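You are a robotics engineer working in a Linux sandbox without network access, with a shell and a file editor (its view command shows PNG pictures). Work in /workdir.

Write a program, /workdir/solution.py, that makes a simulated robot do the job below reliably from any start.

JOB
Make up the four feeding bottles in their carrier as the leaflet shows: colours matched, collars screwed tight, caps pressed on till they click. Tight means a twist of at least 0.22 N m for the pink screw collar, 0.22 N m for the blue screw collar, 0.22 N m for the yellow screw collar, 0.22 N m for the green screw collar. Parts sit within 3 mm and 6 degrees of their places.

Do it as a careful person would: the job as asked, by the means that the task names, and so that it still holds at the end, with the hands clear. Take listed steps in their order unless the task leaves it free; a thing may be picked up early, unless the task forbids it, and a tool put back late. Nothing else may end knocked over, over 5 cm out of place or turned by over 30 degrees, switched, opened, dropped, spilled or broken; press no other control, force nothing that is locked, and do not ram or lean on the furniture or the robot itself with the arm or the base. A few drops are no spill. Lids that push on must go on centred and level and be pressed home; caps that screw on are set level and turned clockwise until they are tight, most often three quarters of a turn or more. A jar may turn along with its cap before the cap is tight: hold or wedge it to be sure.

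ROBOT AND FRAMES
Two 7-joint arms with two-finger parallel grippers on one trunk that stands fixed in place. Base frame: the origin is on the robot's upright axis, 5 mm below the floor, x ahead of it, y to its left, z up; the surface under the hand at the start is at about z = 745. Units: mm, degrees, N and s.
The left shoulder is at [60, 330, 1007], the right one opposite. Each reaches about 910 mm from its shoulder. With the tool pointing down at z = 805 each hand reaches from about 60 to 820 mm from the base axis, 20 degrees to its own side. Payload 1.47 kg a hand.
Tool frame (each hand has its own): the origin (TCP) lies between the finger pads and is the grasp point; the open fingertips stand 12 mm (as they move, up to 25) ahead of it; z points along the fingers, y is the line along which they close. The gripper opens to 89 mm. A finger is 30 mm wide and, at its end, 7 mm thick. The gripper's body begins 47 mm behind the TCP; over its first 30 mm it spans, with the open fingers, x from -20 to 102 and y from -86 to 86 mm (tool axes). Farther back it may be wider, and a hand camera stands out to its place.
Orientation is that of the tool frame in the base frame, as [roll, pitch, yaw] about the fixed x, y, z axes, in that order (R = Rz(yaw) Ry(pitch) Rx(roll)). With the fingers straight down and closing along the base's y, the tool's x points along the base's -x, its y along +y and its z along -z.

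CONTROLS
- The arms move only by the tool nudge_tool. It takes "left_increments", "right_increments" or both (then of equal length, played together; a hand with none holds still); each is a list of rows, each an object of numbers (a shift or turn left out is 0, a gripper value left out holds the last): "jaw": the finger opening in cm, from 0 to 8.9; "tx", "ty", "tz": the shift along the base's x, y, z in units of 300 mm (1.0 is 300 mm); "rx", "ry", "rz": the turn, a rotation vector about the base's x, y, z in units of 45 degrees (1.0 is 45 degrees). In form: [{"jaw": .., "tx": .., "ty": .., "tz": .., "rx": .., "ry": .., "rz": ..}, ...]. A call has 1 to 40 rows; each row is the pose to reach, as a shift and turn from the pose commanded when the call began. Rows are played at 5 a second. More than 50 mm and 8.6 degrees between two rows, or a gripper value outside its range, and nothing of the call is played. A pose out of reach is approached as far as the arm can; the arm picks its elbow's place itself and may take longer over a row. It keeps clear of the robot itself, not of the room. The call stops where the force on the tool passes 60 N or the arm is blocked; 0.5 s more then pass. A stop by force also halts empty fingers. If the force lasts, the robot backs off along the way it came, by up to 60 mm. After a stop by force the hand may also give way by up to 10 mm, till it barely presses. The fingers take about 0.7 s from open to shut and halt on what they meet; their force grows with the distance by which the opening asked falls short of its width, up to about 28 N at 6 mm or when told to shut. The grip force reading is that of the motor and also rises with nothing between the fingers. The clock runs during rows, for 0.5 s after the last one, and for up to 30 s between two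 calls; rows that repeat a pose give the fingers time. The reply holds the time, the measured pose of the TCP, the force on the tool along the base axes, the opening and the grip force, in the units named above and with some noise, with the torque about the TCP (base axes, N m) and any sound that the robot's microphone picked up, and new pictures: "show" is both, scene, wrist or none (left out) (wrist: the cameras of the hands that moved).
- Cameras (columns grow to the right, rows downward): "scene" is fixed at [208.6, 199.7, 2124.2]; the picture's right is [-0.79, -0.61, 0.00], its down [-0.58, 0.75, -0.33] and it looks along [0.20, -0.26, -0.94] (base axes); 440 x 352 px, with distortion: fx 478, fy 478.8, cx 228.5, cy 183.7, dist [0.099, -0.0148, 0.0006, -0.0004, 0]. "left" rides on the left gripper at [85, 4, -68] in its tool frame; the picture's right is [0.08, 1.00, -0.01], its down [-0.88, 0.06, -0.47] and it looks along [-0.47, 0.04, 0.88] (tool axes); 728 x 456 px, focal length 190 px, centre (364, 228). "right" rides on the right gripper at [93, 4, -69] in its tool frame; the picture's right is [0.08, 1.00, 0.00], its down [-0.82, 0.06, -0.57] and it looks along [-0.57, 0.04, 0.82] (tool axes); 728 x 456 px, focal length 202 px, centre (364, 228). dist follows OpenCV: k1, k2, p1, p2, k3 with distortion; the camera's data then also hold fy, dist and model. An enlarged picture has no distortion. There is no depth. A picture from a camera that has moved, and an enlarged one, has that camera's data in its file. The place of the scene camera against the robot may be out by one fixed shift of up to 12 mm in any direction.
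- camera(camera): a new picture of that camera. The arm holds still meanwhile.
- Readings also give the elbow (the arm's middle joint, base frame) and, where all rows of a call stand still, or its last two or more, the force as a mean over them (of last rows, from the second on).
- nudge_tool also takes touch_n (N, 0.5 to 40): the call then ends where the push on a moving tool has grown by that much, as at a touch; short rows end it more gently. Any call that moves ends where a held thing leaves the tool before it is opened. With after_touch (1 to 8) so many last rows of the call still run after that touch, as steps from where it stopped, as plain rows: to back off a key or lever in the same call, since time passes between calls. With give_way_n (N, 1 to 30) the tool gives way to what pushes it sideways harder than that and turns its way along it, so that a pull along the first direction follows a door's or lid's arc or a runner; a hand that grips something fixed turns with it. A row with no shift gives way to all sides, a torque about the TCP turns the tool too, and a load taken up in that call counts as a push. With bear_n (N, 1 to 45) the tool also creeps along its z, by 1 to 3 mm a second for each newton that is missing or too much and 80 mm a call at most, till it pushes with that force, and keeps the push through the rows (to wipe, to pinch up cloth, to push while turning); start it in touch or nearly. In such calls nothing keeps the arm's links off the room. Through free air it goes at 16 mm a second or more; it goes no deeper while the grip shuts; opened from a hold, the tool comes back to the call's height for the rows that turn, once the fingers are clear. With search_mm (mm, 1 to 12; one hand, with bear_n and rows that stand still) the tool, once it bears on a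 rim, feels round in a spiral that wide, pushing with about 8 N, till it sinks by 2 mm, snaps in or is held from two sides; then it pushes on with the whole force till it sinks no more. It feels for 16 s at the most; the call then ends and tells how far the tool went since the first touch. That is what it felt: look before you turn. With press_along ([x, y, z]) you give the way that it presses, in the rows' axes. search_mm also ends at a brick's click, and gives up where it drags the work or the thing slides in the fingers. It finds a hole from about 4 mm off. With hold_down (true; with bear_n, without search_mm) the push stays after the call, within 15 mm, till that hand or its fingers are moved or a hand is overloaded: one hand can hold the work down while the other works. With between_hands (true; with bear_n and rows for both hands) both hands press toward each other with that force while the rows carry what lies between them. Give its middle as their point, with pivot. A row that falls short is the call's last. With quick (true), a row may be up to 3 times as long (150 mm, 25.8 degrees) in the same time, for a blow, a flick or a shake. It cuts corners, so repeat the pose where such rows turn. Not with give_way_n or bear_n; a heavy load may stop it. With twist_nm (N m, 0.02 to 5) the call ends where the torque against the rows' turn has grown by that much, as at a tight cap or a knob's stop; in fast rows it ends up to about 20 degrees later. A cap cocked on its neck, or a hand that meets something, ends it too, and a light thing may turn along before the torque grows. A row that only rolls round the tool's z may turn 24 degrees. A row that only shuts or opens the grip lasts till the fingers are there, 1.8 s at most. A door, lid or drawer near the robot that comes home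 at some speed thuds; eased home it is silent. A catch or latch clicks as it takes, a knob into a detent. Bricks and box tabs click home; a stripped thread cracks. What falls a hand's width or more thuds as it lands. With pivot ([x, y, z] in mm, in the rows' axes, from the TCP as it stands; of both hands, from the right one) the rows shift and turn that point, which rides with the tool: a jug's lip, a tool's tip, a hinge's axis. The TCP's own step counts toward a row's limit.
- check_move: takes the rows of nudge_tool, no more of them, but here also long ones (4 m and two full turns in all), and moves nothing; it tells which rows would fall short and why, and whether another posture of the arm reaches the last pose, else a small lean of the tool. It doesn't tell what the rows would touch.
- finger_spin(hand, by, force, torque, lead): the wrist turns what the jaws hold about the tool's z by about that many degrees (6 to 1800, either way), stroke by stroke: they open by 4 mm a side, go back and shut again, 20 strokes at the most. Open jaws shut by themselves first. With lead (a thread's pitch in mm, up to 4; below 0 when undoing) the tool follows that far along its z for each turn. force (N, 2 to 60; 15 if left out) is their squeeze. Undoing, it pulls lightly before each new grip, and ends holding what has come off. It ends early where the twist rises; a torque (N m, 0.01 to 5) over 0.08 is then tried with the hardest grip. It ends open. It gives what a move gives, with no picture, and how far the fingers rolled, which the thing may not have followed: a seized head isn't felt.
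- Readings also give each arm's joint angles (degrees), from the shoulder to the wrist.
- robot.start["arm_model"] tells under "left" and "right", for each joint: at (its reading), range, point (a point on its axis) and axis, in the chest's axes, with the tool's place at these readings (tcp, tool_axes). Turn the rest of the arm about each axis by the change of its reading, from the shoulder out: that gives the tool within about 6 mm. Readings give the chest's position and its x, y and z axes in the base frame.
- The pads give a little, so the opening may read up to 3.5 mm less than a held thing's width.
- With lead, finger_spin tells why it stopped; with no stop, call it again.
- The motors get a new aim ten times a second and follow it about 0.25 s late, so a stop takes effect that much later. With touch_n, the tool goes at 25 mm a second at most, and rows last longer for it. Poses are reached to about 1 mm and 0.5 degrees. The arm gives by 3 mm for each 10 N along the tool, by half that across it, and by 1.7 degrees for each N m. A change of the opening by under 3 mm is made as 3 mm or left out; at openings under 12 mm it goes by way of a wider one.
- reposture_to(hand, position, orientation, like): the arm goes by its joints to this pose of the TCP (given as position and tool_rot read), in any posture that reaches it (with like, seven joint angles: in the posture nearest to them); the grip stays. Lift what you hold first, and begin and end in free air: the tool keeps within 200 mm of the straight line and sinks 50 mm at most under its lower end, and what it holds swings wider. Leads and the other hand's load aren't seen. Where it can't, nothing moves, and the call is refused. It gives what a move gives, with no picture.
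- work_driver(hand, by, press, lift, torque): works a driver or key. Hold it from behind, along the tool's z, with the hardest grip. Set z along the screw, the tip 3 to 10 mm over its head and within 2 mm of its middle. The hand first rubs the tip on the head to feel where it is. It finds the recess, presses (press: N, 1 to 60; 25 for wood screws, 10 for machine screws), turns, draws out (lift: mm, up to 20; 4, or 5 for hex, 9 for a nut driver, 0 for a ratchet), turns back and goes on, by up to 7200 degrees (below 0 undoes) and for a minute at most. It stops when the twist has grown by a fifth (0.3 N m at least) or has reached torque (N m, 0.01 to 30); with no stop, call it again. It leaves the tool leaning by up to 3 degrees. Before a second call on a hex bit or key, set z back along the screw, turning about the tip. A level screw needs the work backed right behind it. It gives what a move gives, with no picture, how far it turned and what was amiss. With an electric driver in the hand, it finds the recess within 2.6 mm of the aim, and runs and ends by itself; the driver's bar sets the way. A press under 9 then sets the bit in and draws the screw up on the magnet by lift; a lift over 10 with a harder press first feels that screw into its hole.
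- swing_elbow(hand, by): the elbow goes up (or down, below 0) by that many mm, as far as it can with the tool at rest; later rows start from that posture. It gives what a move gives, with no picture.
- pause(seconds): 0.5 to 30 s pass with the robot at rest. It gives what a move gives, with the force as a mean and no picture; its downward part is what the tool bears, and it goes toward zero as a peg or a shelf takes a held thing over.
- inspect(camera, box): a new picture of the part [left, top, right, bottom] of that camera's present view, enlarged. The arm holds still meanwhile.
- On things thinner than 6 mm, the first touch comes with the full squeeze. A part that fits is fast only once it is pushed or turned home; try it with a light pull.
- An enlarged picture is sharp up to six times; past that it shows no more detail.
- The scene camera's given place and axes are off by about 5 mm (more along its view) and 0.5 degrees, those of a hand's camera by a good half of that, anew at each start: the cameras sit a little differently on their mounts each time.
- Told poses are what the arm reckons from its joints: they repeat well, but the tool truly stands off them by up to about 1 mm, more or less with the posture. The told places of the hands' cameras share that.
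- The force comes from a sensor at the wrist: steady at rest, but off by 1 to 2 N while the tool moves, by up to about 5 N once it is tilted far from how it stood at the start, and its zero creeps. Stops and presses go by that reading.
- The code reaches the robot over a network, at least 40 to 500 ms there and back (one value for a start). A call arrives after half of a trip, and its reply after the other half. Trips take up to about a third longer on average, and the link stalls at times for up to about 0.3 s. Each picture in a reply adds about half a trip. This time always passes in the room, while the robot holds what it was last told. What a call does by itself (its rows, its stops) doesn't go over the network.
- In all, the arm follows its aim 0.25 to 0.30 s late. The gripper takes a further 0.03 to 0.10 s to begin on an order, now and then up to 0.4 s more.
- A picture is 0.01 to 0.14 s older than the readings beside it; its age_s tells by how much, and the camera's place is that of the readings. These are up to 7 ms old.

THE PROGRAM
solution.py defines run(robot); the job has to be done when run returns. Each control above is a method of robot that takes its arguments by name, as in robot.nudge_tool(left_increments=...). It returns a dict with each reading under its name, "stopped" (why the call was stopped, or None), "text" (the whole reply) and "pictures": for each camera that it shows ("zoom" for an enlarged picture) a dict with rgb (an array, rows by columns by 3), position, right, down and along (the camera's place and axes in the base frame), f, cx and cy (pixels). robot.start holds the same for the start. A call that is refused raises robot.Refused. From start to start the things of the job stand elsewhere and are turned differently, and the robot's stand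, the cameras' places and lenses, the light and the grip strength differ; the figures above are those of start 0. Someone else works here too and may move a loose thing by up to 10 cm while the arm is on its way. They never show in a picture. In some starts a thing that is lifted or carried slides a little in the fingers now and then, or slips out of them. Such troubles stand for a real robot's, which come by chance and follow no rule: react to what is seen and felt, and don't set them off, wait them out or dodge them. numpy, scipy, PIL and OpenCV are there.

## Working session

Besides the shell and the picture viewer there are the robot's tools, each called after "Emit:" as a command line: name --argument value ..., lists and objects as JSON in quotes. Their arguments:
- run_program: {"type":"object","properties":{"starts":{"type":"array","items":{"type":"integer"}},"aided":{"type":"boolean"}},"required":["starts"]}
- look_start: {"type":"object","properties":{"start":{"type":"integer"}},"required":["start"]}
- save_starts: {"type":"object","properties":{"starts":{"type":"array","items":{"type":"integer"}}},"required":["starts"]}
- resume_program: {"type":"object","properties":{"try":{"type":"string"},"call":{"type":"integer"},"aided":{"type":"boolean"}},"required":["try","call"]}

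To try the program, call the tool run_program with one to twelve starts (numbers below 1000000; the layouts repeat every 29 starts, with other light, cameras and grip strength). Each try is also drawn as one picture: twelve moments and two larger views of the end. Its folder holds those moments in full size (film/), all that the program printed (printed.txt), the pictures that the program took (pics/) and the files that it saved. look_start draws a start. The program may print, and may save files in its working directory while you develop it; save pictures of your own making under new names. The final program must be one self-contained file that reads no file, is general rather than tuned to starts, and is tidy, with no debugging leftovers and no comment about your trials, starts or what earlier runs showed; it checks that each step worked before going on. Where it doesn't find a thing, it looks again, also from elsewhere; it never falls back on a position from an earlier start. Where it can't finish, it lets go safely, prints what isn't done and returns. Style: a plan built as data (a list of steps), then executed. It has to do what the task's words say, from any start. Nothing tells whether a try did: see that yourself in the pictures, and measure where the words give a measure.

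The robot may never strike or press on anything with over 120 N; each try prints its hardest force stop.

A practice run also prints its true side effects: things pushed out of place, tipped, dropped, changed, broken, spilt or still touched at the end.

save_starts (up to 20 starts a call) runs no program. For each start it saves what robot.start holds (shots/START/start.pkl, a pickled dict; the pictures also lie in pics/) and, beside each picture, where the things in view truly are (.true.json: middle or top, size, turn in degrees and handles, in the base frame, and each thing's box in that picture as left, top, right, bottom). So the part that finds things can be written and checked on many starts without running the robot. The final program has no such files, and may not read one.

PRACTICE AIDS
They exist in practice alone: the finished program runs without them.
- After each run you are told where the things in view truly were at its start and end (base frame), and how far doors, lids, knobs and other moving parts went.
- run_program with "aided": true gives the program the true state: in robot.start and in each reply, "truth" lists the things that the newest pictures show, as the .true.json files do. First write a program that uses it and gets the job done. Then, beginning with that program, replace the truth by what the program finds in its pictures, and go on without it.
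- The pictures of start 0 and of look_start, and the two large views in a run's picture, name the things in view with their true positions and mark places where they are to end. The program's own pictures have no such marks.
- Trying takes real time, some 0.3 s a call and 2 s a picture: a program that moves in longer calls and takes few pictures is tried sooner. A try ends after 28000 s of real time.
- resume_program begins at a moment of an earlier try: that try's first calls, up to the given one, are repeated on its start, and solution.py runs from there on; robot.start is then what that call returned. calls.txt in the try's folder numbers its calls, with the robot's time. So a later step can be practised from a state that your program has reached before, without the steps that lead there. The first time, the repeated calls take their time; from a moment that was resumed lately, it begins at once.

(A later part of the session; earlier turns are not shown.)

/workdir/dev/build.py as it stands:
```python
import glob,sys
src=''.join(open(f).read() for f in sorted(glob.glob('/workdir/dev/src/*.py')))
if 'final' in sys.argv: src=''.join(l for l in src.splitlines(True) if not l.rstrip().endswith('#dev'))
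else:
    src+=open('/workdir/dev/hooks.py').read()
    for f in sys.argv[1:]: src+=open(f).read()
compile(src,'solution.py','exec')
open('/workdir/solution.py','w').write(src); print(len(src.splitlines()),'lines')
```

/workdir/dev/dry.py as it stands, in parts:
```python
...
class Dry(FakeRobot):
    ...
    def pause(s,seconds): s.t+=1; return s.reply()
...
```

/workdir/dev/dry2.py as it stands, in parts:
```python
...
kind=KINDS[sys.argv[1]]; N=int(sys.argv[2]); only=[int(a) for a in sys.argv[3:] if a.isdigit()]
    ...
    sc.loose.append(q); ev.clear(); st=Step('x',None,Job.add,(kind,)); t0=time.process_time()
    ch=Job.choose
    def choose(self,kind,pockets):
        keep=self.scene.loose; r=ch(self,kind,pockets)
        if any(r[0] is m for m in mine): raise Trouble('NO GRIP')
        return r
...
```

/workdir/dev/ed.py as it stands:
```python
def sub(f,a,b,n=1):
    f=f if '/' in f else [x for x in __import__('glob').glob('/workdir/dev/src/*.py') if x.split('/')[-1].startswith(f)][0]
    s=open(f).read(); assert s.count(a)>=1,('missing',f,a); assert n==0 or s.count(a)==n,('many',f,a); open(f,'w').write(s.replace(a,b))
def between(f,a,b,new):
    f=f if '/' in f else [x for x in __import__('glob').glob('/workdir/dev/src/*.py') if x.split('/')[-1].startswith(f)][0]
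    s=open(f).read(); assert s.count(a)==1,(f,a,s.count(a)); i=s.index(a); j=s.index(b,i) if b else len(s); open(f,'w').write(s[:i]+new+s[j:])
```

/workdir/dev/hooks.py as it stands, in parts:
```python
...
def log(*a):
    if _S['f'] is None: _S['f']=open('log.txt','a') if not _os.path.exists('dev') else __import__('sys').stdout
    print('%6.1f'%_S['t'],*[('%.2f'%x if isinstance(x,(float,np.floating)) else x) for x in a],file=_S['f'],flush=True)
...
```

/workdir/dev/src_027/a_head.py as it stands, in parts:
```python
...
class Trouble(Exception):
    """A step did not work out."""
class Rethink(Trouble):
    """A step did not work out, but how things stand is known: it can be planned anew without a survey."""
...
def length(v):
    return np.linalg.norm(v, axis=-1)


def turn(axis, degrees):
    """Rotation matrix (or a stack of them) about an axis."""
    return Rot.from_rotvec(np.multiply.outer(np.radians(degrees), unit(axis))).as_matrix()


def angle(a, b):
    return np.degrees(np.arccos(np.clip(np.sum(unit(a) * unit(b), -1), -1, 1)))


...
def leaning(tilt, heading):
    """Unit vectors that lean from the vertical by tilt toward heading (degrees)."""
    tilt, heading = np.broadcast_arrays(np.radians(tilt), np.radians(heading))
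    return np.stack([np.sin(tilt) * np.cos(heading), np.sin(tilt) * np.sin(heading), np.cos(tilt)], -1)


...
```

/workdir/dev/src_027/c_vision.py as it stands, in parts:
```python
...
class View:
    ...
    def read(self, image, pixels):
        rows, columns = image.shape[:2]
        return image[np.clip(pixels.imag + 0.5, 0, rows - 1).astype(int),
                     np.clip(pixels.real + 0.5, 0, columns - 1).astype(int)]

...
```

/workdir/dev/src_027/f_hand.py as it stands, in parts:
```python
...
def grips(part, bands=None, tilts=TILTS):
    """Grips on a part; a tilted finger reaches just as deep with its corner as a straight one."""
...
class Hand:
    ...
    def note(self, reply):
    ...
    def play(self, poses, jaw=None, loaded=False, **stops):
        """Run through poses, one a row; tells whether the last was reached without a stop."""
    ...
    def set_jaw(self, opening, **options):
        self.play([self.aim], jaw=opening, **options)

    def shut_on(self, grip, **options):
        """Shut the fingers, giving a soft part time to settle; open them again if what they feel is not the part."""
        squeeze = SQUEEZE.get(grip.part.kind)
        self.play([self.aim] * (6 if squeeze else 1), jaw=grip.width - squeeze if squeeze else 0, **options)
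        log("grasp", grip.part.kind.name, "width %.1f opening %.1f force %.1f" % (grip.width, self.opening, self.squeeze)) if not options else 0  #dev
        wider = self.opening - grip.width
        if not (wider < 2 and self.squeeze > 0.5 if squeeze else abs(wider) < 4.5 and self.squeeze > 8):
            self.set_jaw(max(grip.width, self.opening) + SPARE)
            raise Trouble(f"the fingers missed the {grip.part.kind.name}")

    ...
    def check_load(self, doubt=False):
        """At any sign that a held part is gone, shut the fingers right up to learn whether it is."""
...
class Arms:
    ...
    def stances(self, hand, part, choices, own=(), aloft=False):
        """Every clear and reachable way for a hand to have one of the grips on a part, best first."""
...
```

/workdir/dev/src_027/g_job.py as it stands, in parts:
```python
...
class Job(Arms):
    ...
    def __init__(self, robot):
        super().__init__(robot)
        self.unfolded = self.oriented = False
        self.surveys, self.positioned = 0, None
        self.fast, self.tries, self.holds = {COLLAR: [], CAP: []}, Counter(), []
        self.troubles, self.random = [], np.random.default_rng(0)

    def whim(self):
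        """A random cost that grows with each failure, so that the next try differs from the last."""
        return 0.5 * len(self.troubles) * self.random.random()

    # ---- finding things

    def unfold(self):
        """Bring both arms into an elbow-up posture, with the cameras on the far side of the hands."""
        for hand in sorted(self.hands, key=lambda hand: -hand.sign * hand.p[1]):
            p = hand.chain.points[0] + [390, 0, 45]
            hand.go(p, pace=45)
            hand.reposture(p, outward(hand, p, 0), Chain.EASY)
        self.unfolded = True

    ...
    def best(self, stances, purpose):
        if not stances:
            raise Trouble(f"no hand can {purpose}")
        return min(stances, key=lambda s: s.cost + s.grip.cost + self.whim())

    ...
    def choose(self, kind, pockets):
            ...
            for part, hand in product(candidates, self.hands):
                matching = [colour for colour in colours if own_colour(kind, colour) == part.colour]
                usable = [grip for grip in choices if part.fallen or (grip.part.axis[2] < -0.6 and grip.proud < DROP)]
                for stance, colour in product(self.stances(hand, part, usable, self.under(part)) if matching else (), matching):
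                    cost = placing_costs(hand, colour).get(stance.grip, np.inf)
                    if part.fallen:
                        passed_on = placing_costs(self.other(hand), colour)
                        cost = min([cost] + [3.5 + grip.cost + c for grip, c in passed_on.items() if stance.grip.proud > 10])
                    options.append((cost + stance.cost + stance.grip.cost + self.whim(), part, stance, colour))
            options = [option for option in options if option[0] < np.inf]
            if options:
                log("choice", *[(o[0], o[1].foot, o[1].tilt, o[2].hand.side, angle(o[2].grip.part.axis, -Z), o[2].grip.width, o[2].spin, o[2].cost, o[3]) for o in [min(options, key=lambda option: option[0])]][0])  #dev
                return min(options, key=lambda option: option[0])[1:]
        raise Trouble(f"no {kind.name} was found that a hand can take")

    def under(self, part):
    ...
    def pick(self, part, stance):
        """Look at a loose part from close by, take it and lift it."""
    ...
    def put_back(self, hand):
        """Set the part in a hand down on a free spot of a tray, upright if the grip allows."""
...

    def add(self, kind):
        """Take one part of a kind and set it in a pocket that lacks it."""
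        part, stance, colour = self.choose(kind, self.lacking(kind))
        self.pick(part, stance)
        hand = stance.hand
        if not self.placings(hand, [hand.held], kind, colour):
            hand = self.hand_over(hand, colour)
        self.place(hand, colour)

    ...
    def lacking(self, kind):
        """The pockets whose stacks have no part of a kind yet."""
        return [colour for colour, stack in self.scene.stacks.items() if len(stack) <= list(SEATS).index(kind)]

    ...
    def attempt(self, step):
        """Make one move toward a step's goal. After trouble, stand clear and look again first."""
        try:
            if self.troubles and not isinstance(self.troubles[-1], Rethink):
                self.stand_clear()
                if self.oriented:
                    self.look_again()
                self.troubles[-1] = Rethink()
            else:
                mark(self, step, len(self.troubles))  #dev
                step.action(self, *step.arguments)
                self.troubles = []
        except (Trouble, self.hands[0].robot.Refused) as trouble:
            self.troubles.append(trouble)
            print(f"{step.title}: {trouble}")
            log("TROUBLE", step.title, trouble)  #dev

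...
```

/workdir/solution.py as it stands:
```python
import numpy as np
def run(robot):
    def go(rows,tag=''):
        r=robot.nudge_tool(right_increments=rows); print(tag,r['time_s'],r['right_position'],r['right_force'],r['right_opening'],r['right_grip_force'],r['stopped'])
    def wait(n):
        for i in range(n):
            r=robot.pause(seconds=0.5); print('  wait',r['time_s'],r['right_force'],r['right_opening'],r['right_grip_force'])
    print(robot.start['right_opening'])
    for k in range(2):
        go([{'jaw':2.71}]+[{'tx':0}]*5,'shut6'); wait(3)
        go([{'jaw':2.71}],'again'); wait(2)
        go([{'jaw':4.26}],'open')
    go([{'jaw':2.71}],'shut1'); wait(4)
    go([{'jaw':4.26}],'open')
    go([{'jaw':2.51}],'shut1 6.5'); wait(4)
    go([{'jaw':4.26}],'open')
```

```bash
cd /workdir; cat > /tmp/e.py <<'E'
exec(open('dev/ed.py').read())
sub('f','''        self.play([self.aim] * (6 if squeeze else 1), jaw=grip.width - squeeze if squeeze else 0, **options)
''','''        self.set_jaw(grip.width - squeeze if squeeze else 0, **options)
        if squeeze:
            self.note(self.robot.pause(seconds=3.5))
''')
E
python3 /tmp/e.py; python3 dev/build.py; grep -n -A14 "def shut_on" dev/src/f_hand.py; awk '$1>1020 && $1<1140' runs/027_start55/log.txt | grep -v "sag\|swung" | cut -c1-170; echo; awk '$1>470 && $1<600' runs/027_start45/log.txt | grep -v "sag\|swung" | cut -c1-190; grep -h "placed\|again \[" runs/027_start45/log.txt | cut -c1-80 | sed -n 9,50p
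```

```text
1945 lines
159:    def shut_on(self, grip, **options):
160-        """Shut the fingers, giving a soft part time to settle; open them again if what they feel is not the part."""
161-        squeeze = SQUEEZE.get(grip.part.kind)
162-        self.set_jaw(grip.width - squeeze if squeeze else 0, **options)
163-        if squeeze:
164-            self.note(self.robot.pause(seconds=3.5))
165-        log("grasp", grip.part.kind.name, "width %.1f opening %.1f force %.1f" % (grip.width, self.opening, self.squeeze)) if not options else 0  #dev
166-        wider = self.opening - grip.width
167-        if not (wider < 2 and self.squeeze > 0.5 if squeeze else abs(wider) < 4.5 and self.squeeze > 8):
168-            self.set_jaw(max(grip.width, self.opening) + SPARE)
169-            raise Trouble(f"the fingers missed the {grip.part.kind.name}")
170-
171-    def let_go(self):
172-        self.set_jaw(self.held.width + SPARE + 1)
173-        self.held = None
1024.6 STEP 19 screw on the collars 0 cpu 115
1024.6 choice 0.10 [ 456.2 -171.3  740.6] 0.00 left 0.00 57.35 100 0.08 green
1031.1 shows collar green [ 456.4 -171.7  740.6] tilt 0.1 match 0.75 colour 0.74
1040.0    short left [ 456.4 -171.7  765.3] [ 456.6 -171.6  782.8] 0.41
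1040.0 TROUBLE screw on the collars the fingers met something beside the collar
1078.5 carrier again (array([538.7,   7.6, 736.2]), np.float64(7.1434911096102365), np.float64(0.6615776123761632)) (array([578.8,  32.6, 736. ]), np.float64(-33.42667770
1096.9 shows cap None [582.5  60.6 855.8] tilt 5.4 match 0.38 colour 0.00
1096.9 shows cap None [596.  -36.5 867.6] tilt 0.2 match 0.11 colour 0.05
1096.9 shows collar green [496.8 -45.1 855.8] tilt 0.3 match 0.25 colour 0.00
1096.9 shows collar yellow [483.2  50.  855.9] tilt 0.4 match 0.15 colour 0.65
1096.9 stock collar yellow [ 421.  -240.4  752.4] tilt 0 match 0.74
1096.9 stock cap None [510.  217.4 762.5] tilt 0 match 0.71
1096.9 stock cap None [547.5 351.5 763. ] tilt 0 match 0.69
1096.9 stock cap None [ 544.9 -226.3  762.3] tilt 0 match 0.69
1096.9 stock cap None [ 491.1 -367.1  762.7] tilt 0 match 0.68
1096.9 stock collar green [ 481.  -188.8  752.5] tilt 0 match 0.61
1096.9 missing []
1096.9 STEP 20 screw on the collars 1 cpu 129
1096.9 choice 0.21 [ 481.  -188.8  740.4] 0.00 left 0.00 57.35 180 0.16 green
1110.5 shows collar green [ 481.1 -188.8  740.3] tilt 0.4 match 0.75 colour 0.68
1122.1 grasp collar width 57.4 opening 57.1 force 28.0
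1127.7 load [-0.2  0.5 -0.7] lean 0.0 0.77 0.78
1127.7 shows collar green [468.3 -51.6 936. ] tilt 0.3 match 0.77 colour 0.81
1129.2 carrier [538.7   7.8 736. ] 7.0 0.38
1129.2 shows teat latex [497.3 -45.6 864.2] tilt 0.0 match 0.63 colour 0.95
1136.0    short left [497.3 -45.7 879.7] [497.3 -45.8 881.6] 0.20
1136.0 placed collar left 1.2 [-0.  -0.1  1.2] [-0.8 -0.1  0. ]

 471.1 shows tube teal [793.9 248.1 742.3] tilt 74.8 match 0.82 colour 0.97
 478.5 grasp tube width 22.0 opening 22.0 force 28.1
 488.2    told left ['left hand out of reach, approached as far as the arm can: row 1']
 489.7    unsteady left [-0.1  0.  -0.6]
 491.1 load [ 0.4 -0.6  0.2] lean 0.0 0.68 0.68
 491.1 shows tube teal [629.4 123.8 893.9] tilt 0.3 match 0.68 colour 0.88
 493.4 carrier [694.9 -57.5 734.4] 6.6 0.66
 493.4 shows bottle blue [736.2  -5.6 744.5] tilt 0.0 match 0.49 colour 0.46
 503.0    short left [724.8   3.6 880.4] [725.    3.4 886.2] 0.28
 503.0 placed tube left 5.1 [ 0.2 -0.2  5.1] [-0.2  0.6  0.3]
 506.1    short left [724.8   3.6 880.4] [724.7   3.6 886.5] 0.48
 506.1    again [0. 0. 0.] left 5.4
 509.4    short left [725.7   3.6 880.4] [726.2   3.9 886.3] 0.31
 509.4    again [0.9 0.  0. ] left 5.2
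 512.6    short left [724.8   4.5 880.4] [724.8   3.6 886.2] 0.43
 512.6    again [0.  0.9 0. ] left 5.1
 515.9    short left [723.9   3.6 880.4] [724.8   3.9 886.3] 0.24
 515.9    again [-0.9  0.   0. ] left 5.2
 519.1    short left [724.8   2.7 880.4] [724.5   3.  886.4] 0.36
 519.1    again [-0.  -0.9  0. ] left 5.3
 522.3    short left [726.7   3.6 880.4] [726.2   3.7 886.2] 0.46
 522.3    again [1.9 0.  0. ] left 5.1
 525.6    short left [725.7   5.3 880.4] [725.8   4.4 886.2] 0.18
 525.6    again [1.  1.6 0. ] left 5.1
 528.8    short left [723.8   5.3 880.4] [724.4   5.1 886.1] 0.36
 528.8    again [-0.9  1.6  0. ] left 5.0
 532.1    short left [722.9   3.6 880.4] [723.    4.4 886.5] 0.34
 532.1    again [-1.9  0.   0. ] left 5.4
 535.2    short left [723.8   2.  880.4] [723.8   1.7 886.2] 0.49
 535.2    again [-1.  -1.6  0. ] left 5.1
 538.5    short left [725.7   2.  880.4] [725.6   2.4 886.1] 0.38
 538.5    again [ 1.  -1.6  0. ] left 5.0
 544.7    told left ['left hand out of reach, approached as far as the arm can: row 1']
 546.1 load [-4.1  0.2  0.7] lean 0.5 0.58 0.75
 546.1 shows tube teal [627.6 123.5 888.9] tilt 0.7 match 0.75 colour 0.88
 548.3 carrier [694.9 -57.7 734.4] 6.6 0.65
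 548.3 shows bottle blue [735.6  -6.8 744.5] tilt 0.0 match 0.50 colour 0.45
 557.5 placed tube left 0.9 [-0.1  0.1  0.9] [-0.7  1.1  2.9]
 564.4    told left ['left hand out of reach, approached as far as the arm can: row 1']
 566.0 top tube blue [-0.1 -0.2 -0.1] tilt 0.1
 566.0 shows tube teal [735.4  -6.9 793.2] tilt 0.1 match 0.70 colour 0.94
 566.0 STEP 9 put in the vent tubes 0 cpu 97
 566.0 choice 0.42 [ 607.2 -364.3  738.5] 0.17 right 12.00 22.04 180 0.07 green
 579.1    unsteady right [-0.2 -0.3  0.2]
 580.5 shows tube teal [ 607.1 -364.7  738.5] tilt 0.2 match 0.89 colour 0.93
 586.9 grasp tube width 22.0 opening 22.0 force 27.8
 595.4    unsteady right [-0.1  0.1 -0.4]
 596.9 load [-0.1 -0.2  0. ] lean 0.1 0.72 0.73
 596.9 shows tube teal [ 718.2 -108.8  893.1] tilt 0.2 match 0.72 colour 0.96
 599.1 carrier [695.3 -56.9 734.5] 6.5 0.72
 599.1 shows bottle green [746.5 -97.9 744.5] tilt 0.0 match 0.65 colour 0.31
 512.6    again [0.  0.9 0. ] left 5.1
 515.9    again [-0.9  0.   0. ] left 5.2
 519.1    again [-0.  -0.9  0. ] left 5.3
 522.3    again [1.9 0.  0. ] left 5.1
 525.6    again [1.  1.6 0. ] left 5.1
 528.8    again [-0.9  1.6  0. ] left 5.0
 532.1    again [-1.9  0.   0. ] left 5.4
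 535.2    again [-1.  -1.6  0. ] left 5.1
 538.5    again [ 1.  -1.6  0. ] left 5.0
 557.5 placed tube left 0.9 [-0.1  0.1  0.9] [-0.7  1.1  2.9]
 607.2 placed tube left -0.0 [-0.2  0.2 -0. ] [0.3 0.1 1.5]
 653.2 placed tube left 4.6 [ 0.1 -0.2  4.6] [0.1 0.3 1.4]
 656.5    again [0. 0. 0.] left 4.5
 660.0    again [0.9 0.  0. ] left 4.6
 663.0    again [0.  0.9 0. ] left 4.5
 666.4    again [-0.9  0.   0. ] left 4.4
 669.6    again [-0.  -0.9  0. ] left 4.6
 672.9    again [1.9 0.  0. ] left 4.7
 676.3    again [1.  1.6 0. ] left 4.5
 679.6    again [-0.9  1.6  0. ] left 4.5
 682.9    again [-1.9  0.   0. ] left 4.4
 686.3    again [-1.  -1.6  0. ] left 4.4
 689.4    again [ 1.  -1.6  0. ] left 4.4
 705.2 placed tube left 0.2 [0.2 0.1 0.2] [-0.3  0.6  3. ]
 750.0 placed teat left -0.2 [ 0.1 -0.  -0.2] [0.4 0.2 1.3]
 793.4 placed teat left 10.6 [ 0.4 -0.1 10.6] [0.1 0.3 1.3]
 796.5    again [0. 0. 0.] left 10.6
 800.5    again [0.9 0.  0. ] left 1.5
 849.8 placed teat left 8.9 [ 0.4 -0.2  8.9] [ 0.5  0.2 -0.5]
 853.2    again [0. 0. 0.] left -0.0
 896.4 placed teat left 8.7 [-0.1 -0.1  8.7] [-0.1  0.6  1.3]
 899.9    again [0. 0. 0.] left -0.5
 940.3 placed collar left 1.7 [0.2 0.2 1.7] [-0.7  0.7  4.4]
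1158.5 placed collar left 2.0 [0.1 0.4 2. ] [0.6 0.4 0. ]
1374.2 placed collar left 1.7 [0.2 0.  1.7] [-0.4  1.4  3.5]
1567.0 placed collar left 5.1 [ 0.4 -0.2  5.1] [ 0.7  0.1 -0.9]
1570.4    again [0. 0. 0.] left 2.3
1755.5 placed cap left 1.2 [0.1 0.1 1.2] [0.5 0.2 1.8]
1818.7 placed cap left 1.0 [0.2 0.2 1. ] [0.2 0.2 2.7]
1880.3 placed cap left 1.2 [0.5 0.5 1.2] [ 0.4 -0.1  1.5]
1935.5 placed cap left 1.3 [0.5 0.2 1.3] [0.1 0.2 1. ]
```

```bash
cd /workdir; export OMP_NUM_THREADS=1; (timeout 560 python3 dev/dry2.py teat 40 > /tmp/t1.txt 2>&1 &  timeout 560 python3 dev/dry2.py bottle 30 > /tmp/t2.txt 2>&1; wait); cut -c1-220 /tmp/t1.txt /tmp/t2.txt; awk '$1>220 && $1<400' runs/027_start53/log.txt | grep "stock bottle\|choice\|short\|hand" | cut -c1-170
```

```text
1 scene 1 tilt 113 [677.33 243.67 760.28] [-0.44  0.81 -0.39] ['NO GRIP']
2 scene 5 tilt 113 [424.68 393.65 765.37] [-0.84  0.38 -0.39] ['NO GRIP']
5 scene 14 tilt 113 [ 657.38 -272.09  766.37] [ 0.73 -0.56 -0.39] ['NO GRIP']
<string>:963: UserWarning: Gimbal lock detected. Setting third angle to zero since it is not possible to uniquely determine all angles.
<string>:1020: UserWarning: Gimbal lock detected. Setting third angle to zero since it is not possible to uniquely determine all angles.
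<string>:1421: UserWarning: Gimbal lock detected. Setting third angle to zero since it is not possible to uniquely determine all angles.
teat
  ((113, False, ()), 3)
  ((113, True, ('H',)), 17)
  ((180, True, ('H',)), 20)
0 scene 0 tilt 90 [660.96 107.27 778.56] [-0.78 -0.62  0.  ] ['NO GRIP']
5 scene 14 tilt 90 [871.15 -80.89 776.73] [-0.4  -0.92  0.  ] ['NO GRIP']
bottle
  ((90, False, ()), 2)
  ((90, True, ()), 11)
  ((90, True, ('H',)), 7)
  ((180, True, ('H',)), 10)
 230.1    told right ['stopped in row 6 (right hand): the held thing left the tool; the commanded pose is now the measured one']
 230.1    short right [ 630.1 -123.2  917.7] [ 629.1 -123.   917.1] 0.06
 230.9 TROUBLE stand the bottles in their pockets the bottle slipped out of the right hand
 285.8 stock bottle yellow [687.4 269.8 799. ] tilt 0 match 0.49
 285.8 stock bottle green [ 634.6 -119.9  799. ] tilt 0 match 0.45
 285.8 stock bottle pink [ 611.8 -246.5  799.2] tilt 0 match 0.42
 285.8 choice 0.35 [ 634.6 -119.9  740.3] 0.00 right 12.00 56.31 210 0.05 green
 350.6    short right [659.3  23.5 838.3] [659.8  23.2 839.8] 0.18
 358.3 choice 0.32 [ 611.8 -246.5  740.6] 0.00 right 12.00 56.31 190 0.07 pink
 391.5 choice 0.05 [687.4 269.8 740.3] 0.00 left 0.00 56.31 170 0.03 yellow
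```

```bash
cd /workdir; cat > /tmp/e.py <<'E'
exec(open('dev/ed.py').read())
sub('g','''                return min(options, key=lambda option: option[0])[1:]
        raise Trouble(f"no {kind.name} was found that a hand can take")
''','''                return min(options, key=lambda option: option[0])[1:]
        return None
''')
sub('g','''    def add(self, kind):
        """Take one part of a kind and set it in a pocket that lacks it."""
        part, stance, colour = self.choose(kind, self.lacking(kind))
''','''    def make_room(self, kind):
        """Set aside the standing part that is nearest to a loose one of a kind; tells whether there was one."""
        loose = self.scene.loose
        pairs = [(length(part.middle - stuck.middle), part) for part, stuck in product(loose, loose)
                 if stuck.kind is kind and part.kind not in (kind, TUBE) and not part.fallen]
        for gap, part in sorted(pairs, key=lambda pair: pair[0]):
            upright = grips(part, BANDS[part.kind][:1], TILTS[:5])
            if gap < 110 and (stances := [s for hand in self.hands for s in self.stances(hand, part, upright)]):
                stance = self.best(stances, f"take the {part.kind.name}")
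                self.pick(part, stance)
                self.put_back(stance.hand)
                return True
        return False

    def add(self, kind):
        """Take one part of a kind and set it in a pocket that lacks it."""
        choice = self.choose(kind, self.lacking(kind))
        if not choice and self.make_room(kind):
            raise Rethink(f"room had to be made round the {kind.name}")
        if not choice:
            raise Trouble(f"no {kind.name} was found that a hand can take")
        part, stance, colour = choice
''')
s=open('dev/dry2.py').read()
a=s.index("    ch=Job.choose"); b=s.index("    ok=len(")
s=s[:a]+"""    sc.loose=[p for p in sc.loose if not any(p is m for m in mine)]
    while len(j.lacking(kind))==4 and len(j.troubles)<5: j.attempt(st)
"""+s[b:]
open('dev/dry3.py','w').write(s)
E
python3 /tmp/e.py; python3 dev/build.py; export OMP_NUM_THREADS=1; (timeout 560 python3 dev/dry3.py teat 40 1 2 5 > /tmp/t1.txt 2>&1 &  timeout 560 python3 dev/dry3.py bottle 30 0 5 > /tmp/t2.txt 2>&1; wait); grep -v "^x:" /tmp/t1.txt /tmp/t2.txt -h | cut -c1-160
```

```text
1964 lines
  28.4 TROUBLE x room had to be made round the teat
  51.4 TROUBLE x room had to be made round the teat
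  51.4 choice 5.89 [686.14 227.58 768.06] 113.00 left 110.00 44.51 0 0.10 green
  62.3 handover [ 474.18   32.18 1019.71] [-0.32 -0.83 -0.46] [ 470.     -8.06 1038.46] [ 0.    0.77 -0.64] [ 10.95  10.42   0.69 111.74  61.97  83.13  74.38] [
   0.0 choice 7.70 [440.97 386.31 772.95] 113.00 left 98.00 43.35 30 1.20 green
  11.5 handover [ 475.92   32.4  1031.32] [-0.34 -0.7  -0.62] [ 470.     -8.   1043.98] [ 0.    0.77 -0.64] [ 14.44   9.6    0.38 105.6   50.72  82.39  83.28] [
  23.4 TROUBLE x room had to be made round the teat
  23.4 choice 5.46 [ 642.92 -260.94  774.12] 113.00 left 148.00 44.31 180 0.29 green
  41.5 handover [ 455.14   35.03 1038.37] [-0.09 -0.98 -0.18] [ 474.44   -9.52 1037.88] [-0.42  0.91 -0.  ] [  8.84   0.66   0.13 130.62  84.4   80.49 -57.64] [
teat
  ((113, True, ('H',)), 1)
  ((113, True, ('room had to be made roun', 'H')), 1)
  ((113, True, ('room had to be made roun', 'room had to be made roun', 'H')), 1)
   0.0 TROUBLE x no bottle was found that a hand can take
   0.0 TROUBLE x no bottle was found that a hand can take
   0.0 TROUBLE x no bottle was found that a hand can take
   0.0 TROUBLE x no bottle was found that a hand can take
   0.0 TROUBLE x no bottle was found that a hand can take
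0 scene 0 tilt 90 [660.96 107.27 778.56] [-0.78 -0.62  0.  ] ['no bottle was found that a hand can take', 'no bottle was found that a hand can take', 'no bottle
   0.0 TROUBLE x no bottle was found that a hand can take
   0.0 TROUBLE x no bottle was found that a hand can take
   0.0 TROUBLE x no bottle was found that a hand can take
   0.0 TROUBLE x no bottle was found that a hand can take
   0.0 TROUBLE x no bottle was found that a hand can take
5 scene 14 tilt 90 [871.15 -80.89 776.73] [-0.4  -0.92  0.  ] ['no bottle was found that a hand can take', 'no bottle was found that a hand can take', 'no bottl
bottle
  ((90, False, ()), 2)
```

```bash
cd /workdir; cat > /tmp/e.py <<'E'
exec(open('dev/ed.py').read())
sub('g','part.kind not in (kind, TUBE) and not part.fallen','part.kind is not kind and not part.fallen')
E
python3 /tmp/e.py; python3 dev/build.py; export OMP_NUM_THREADS=1; (timeout 560 python3 dev/dry3.py cap 40 > /tmp/t1.txt 2>&1 &  timeout 560 python3 dev/dry3.py bottle 60 > /tmp/t2.txt 2>&1; wait); grep -v "^x:\|Gimbal" /tmp/t1.txt /tmp/t2.txt -h | cut -c1-190
```

```text
1964 lines
0 scene 0 tilt 107 [ 586.28 -315.85  776.77] [ 0.95  0.1  -0.29] ['there is no clear spot to look from', 'there is no clear spot to look from', 'there is no clear spot to look from', 'there 
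cap
  ((107, False, ()), 1)
  ((107, True, ()), 17)
  ((107, True, ('H',)), 1)
  ((107, True, ('the right hand did not g', 'the right hand did not g', 'the right hand did not g')), 1)
  ((180, True, ('H',)), 20)
5 scene 14 tilt 90 [871.15 -80.89 776.73] [-0.4  -0.92  0.  ] ['no bottle was found that a hand can take', 'no bottle was found that a hand can take', 'no bottle was found that a hand can ta
41 scene 1 tilt 90 [869.92 108.24 770.69] [-0.01  1.    0.  ] ['no bottle was found that a hand can take', 'no bottle was found that a hand can take', 'no bottle was found that a hand can ta
bottle
  ((90, False, ()), 2)
  ((90, True, ()), 16)
  ((90, True, ('H',)), 11)
  ((90, True, ('room had to be made roun',)), 1)
  ((180, True, ('H',)), 30)
```

```bash
cd /workdir; export OMP_NUM_THREADS=1; (timeout 570 python3 dev/dry3.py tube 60 > /tmp/t1.txt 2>&1 &  timeout 570 python3 dev/dry3.py collar 40 > /tmp/t2.txt 2>&1; wait); grep -v "^x:\|Gimbal" /tmp/t1.txt /tmp/t2.txt -h | cut -c1-190
```

```text
collar
  ((90, True, ()), 16)
  ((90, True, ('H',)), 4)
  ((180, True, ('H',)), 20)
```

```bash
cd /workdir; export OMP_NUM_THREADS=1; python3 dev/dry3.py cap 1 0 | cut -c1-150 | head -12; cat > /tmp/e.py <<'E'
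exec(open('dev/ed.py').read())
sub('g','''                    options.append((cost + stance.cost + stance.grip.cost + self.whim(), part, stance, colour))
''','''                    options.append((cost + stance.cost + stance.grip.cost + self.staleness(stance), part, stance, colour))
''')
sub('g','''    # ---- finding things
''','''    def staleness(self, stance):
        """The added cost of a way to take a part that is like ways which have failed again and again."""
        alike = [old for old in self.taken if old.hand is stance.hand and angle(old.grip.part.axis, stance.grip.part.axis) < 15]
        return self.whim() + 2 * len(alike[1:])

    # ---- finding things
''')
sub('g','''        self.troubles, self.random = [], np.random.default_rng(0)''','''        self.troubles, self.taken, self.random = [], [], np.random.default_rng(0)''')
sub('g','''        part, stance, colour = choice
''','''        part, stance, colour = choice
        self.taken.append(stance)
''')
sub('g','''                self.troubles = []
''','''                self.troubles, self.taken = [], []
''')
E
python3 /tmp/e.py;  python3 dev/dry3.py cap 1 0 | cut -c1-150 | head -22
```

```text
   0.0 choice 3.26 [ 565.47 -318.02  783.16] 107.00 right 70.00 57.08 180 1.44 blue
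x: there is no clear spot to look from
   0.0 TROUBLE x there is no clear spot to look from
   0.0 choice 3.27 [ 565.47 -318.02  783.16] 107.00 right 70.00 57.08 180 1.44 blue
x: there is no clear spot to look from
   0.0 TROUBLE x there is no clear spot to look from
   0.0 choice 3.64 [ 565.47 -318.02  783.16] 107.00 right 70.00 57.08 180 1.44 blue
x: there is no clear spot to look from
   0.0 TROUBLE x there is no clear spot to look from
   0.0 choice 3.42 [ 565.47 -318.02  783.16] 107.00 right 70.00 57.08 180 1.44 yellow
x: there is no clear spot to look from
   0.0 TROUBLE x there is no clear spot to look from
   0.0 choice 3.26 [ 565.47 -318.02  783.16] 107.00 right 70.00 57.08 180 1.44 blue
x: there is no clear spot to look from
   0.0 TROUBLE x there is no clear spot to look from
   0.0 choice 3.27 [ 565.47 -318.02  783.16] 107.00 right 70.00 57.08 180 1.44 blue
x: there is no clear spot to look from
   0.0 TROUBLE x there is no clear spot to look from
   0.0 choice 5.64 [ 565.47 -318.02  783.16] 107.00 right 70.00 57.08 180 1.44 blue
x: there is no clear spot to look from
   0.0 TROUBLE x there is no clear spot to look from
   0.0 choice 5.56 [ 565.47 -318.02  783.16] 107.00 right 148.00 57.08 180 0.45 yellow
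  12.3 handover [ 457.4   -28.82 1035.39] [-0.09  0.98 -0.18] [ 472.3     4.94 1035.11] [-0.42 -0.91 -0.  ] [  9.63   1.5    0.22 130.12  85.04  79.78
  12.3 !!! unreachable right [ 533.1   -82.06 1083.54] [ 0.35  0.88 -0.33] [ 166.87 -116.    -21.16  112.96   72.54  -89.9  -134.03]
cap
  ((107, True, ('there is no clear spot t', 'there is no clear spot t', 'there is no clear spot t', 'H')), 1)
```

```bash
cd /workdir; grep "thud" runs/*/log.txt | cut -c1-200 | head -20; grep "left the tool" runs/*/log.txt | cut -c1-110 | awk '{print $1,$2,$7,$8}' | xargs | fold -w 220; grep -h "load \[" runs/02[347]*/log.txt | awk '{for(i=1;i<=NF;i++) if($i=="lean" && $(i+1)>3) print}'
```

```text
runs/015_start14/log.txt: 620.8    told left ['heard: thud, thud']
runs/015_start5/log.txt: 519.8    told left ['heard: thud']
runs/015_start5/log.txt: 596.2    told left ['heard: thud']
runs/015_start5/log.txt: 718.2    told left ['heard: thud, thud, thud, thud']
runs/019_start34/log.txt: 659.6    told left ['heard: thud']
runs/019_start34/log.txt: 773.5    told right ['heard: thud, thud, thud, thud']
runs/020_start32/log.txt:1200.5    told right ['heard: thud, thud']
runs/015_start16/log.txt:1445.8 told 3, stopped runs/015_start16/log.txt:1585.2 told 5, stopped runs/015_start23/log.txt: 504.6 row 1 runs/015_start5/log.txt: 659.2 row 1 runs/015_start8/log.txt: 660.3 row 2 runs/019_sta
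rt43/log.txt: 257.5 row 6 runs/020_start34/log.txt: 705.7 row 9 runs/023_start31/log.txt: 503.9 row 4 runs/023_start34/log.txt: 790.9 row 1 runs/023_start38/log.txt: 735.7 row 2 runs/024_start30/log.txt: 729.8 row 6 runs
/027_start50/log.txt: 669.5 row 6 runs/027_start50/log.txt: 671.3 row 5 runs/027_start50/log.txt: 772.4 row 6 runs/027_start50/log.txt: 774.0 row 4 runs/027_start50/log.txt: 877.4 row 5 runs/027_start51/log.txt: 640.0 ro
w 6 runs/027_start51/log.txt: 642.0 row 6 runs/027_start53/log.txt: 230.1 row 6 runs/027_start54/log.txt: 553.4 row 6
 365.8 load [4.2 0.2 5.2] lean 6.6 0.58 0.78
 537.8 load [ 3.3 -0.2  7.2] lean 8.0 0.29 0.54
1444.0 load [-1.5 -0.1 -2.2] lean 4.5 0.08 0.17
```

```bash
cd /workdir; cat > dev/stress.py <<'E'

_pick=Job.pick; _dropped=set()
def _stress(self,part,stance):
    _pick(self,part,stance)
    k=part.kind
    g=np.random.default_rng(int(abs(part.foot[0])*10))
    if k not in _dropped and not part.fallen and k is not TUBE and (g.random()<0.4 or len(self.lacking(k))==1):
        _dropped.add(k); h=stance.hand
        ax=h.R[:,1]*g.choice([1,-1]) if g.random()<0.5 else leaning(90,g.uniform(0,360))
        if (turn(ax,35)@h.R@h.camera)[2]<(h.R@h.camera)[2]-25: ax=-ax
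        h.go(h.aim[0]-Z*(10 if k is BOTTLE else 0),turn(ax,18 if k is BOTTLE else 42)@h.aim[1])
        log('DROP',k.name); h.set_jaw(85); h.note(h.robot.pause(seconds=1)); h.go(h.aim[0]+Z*60); h.check_load(doubt=True)
Job.pick=_stress
E
python3 dev/build.py dev/stress.py
```

```text
1983 lines
```

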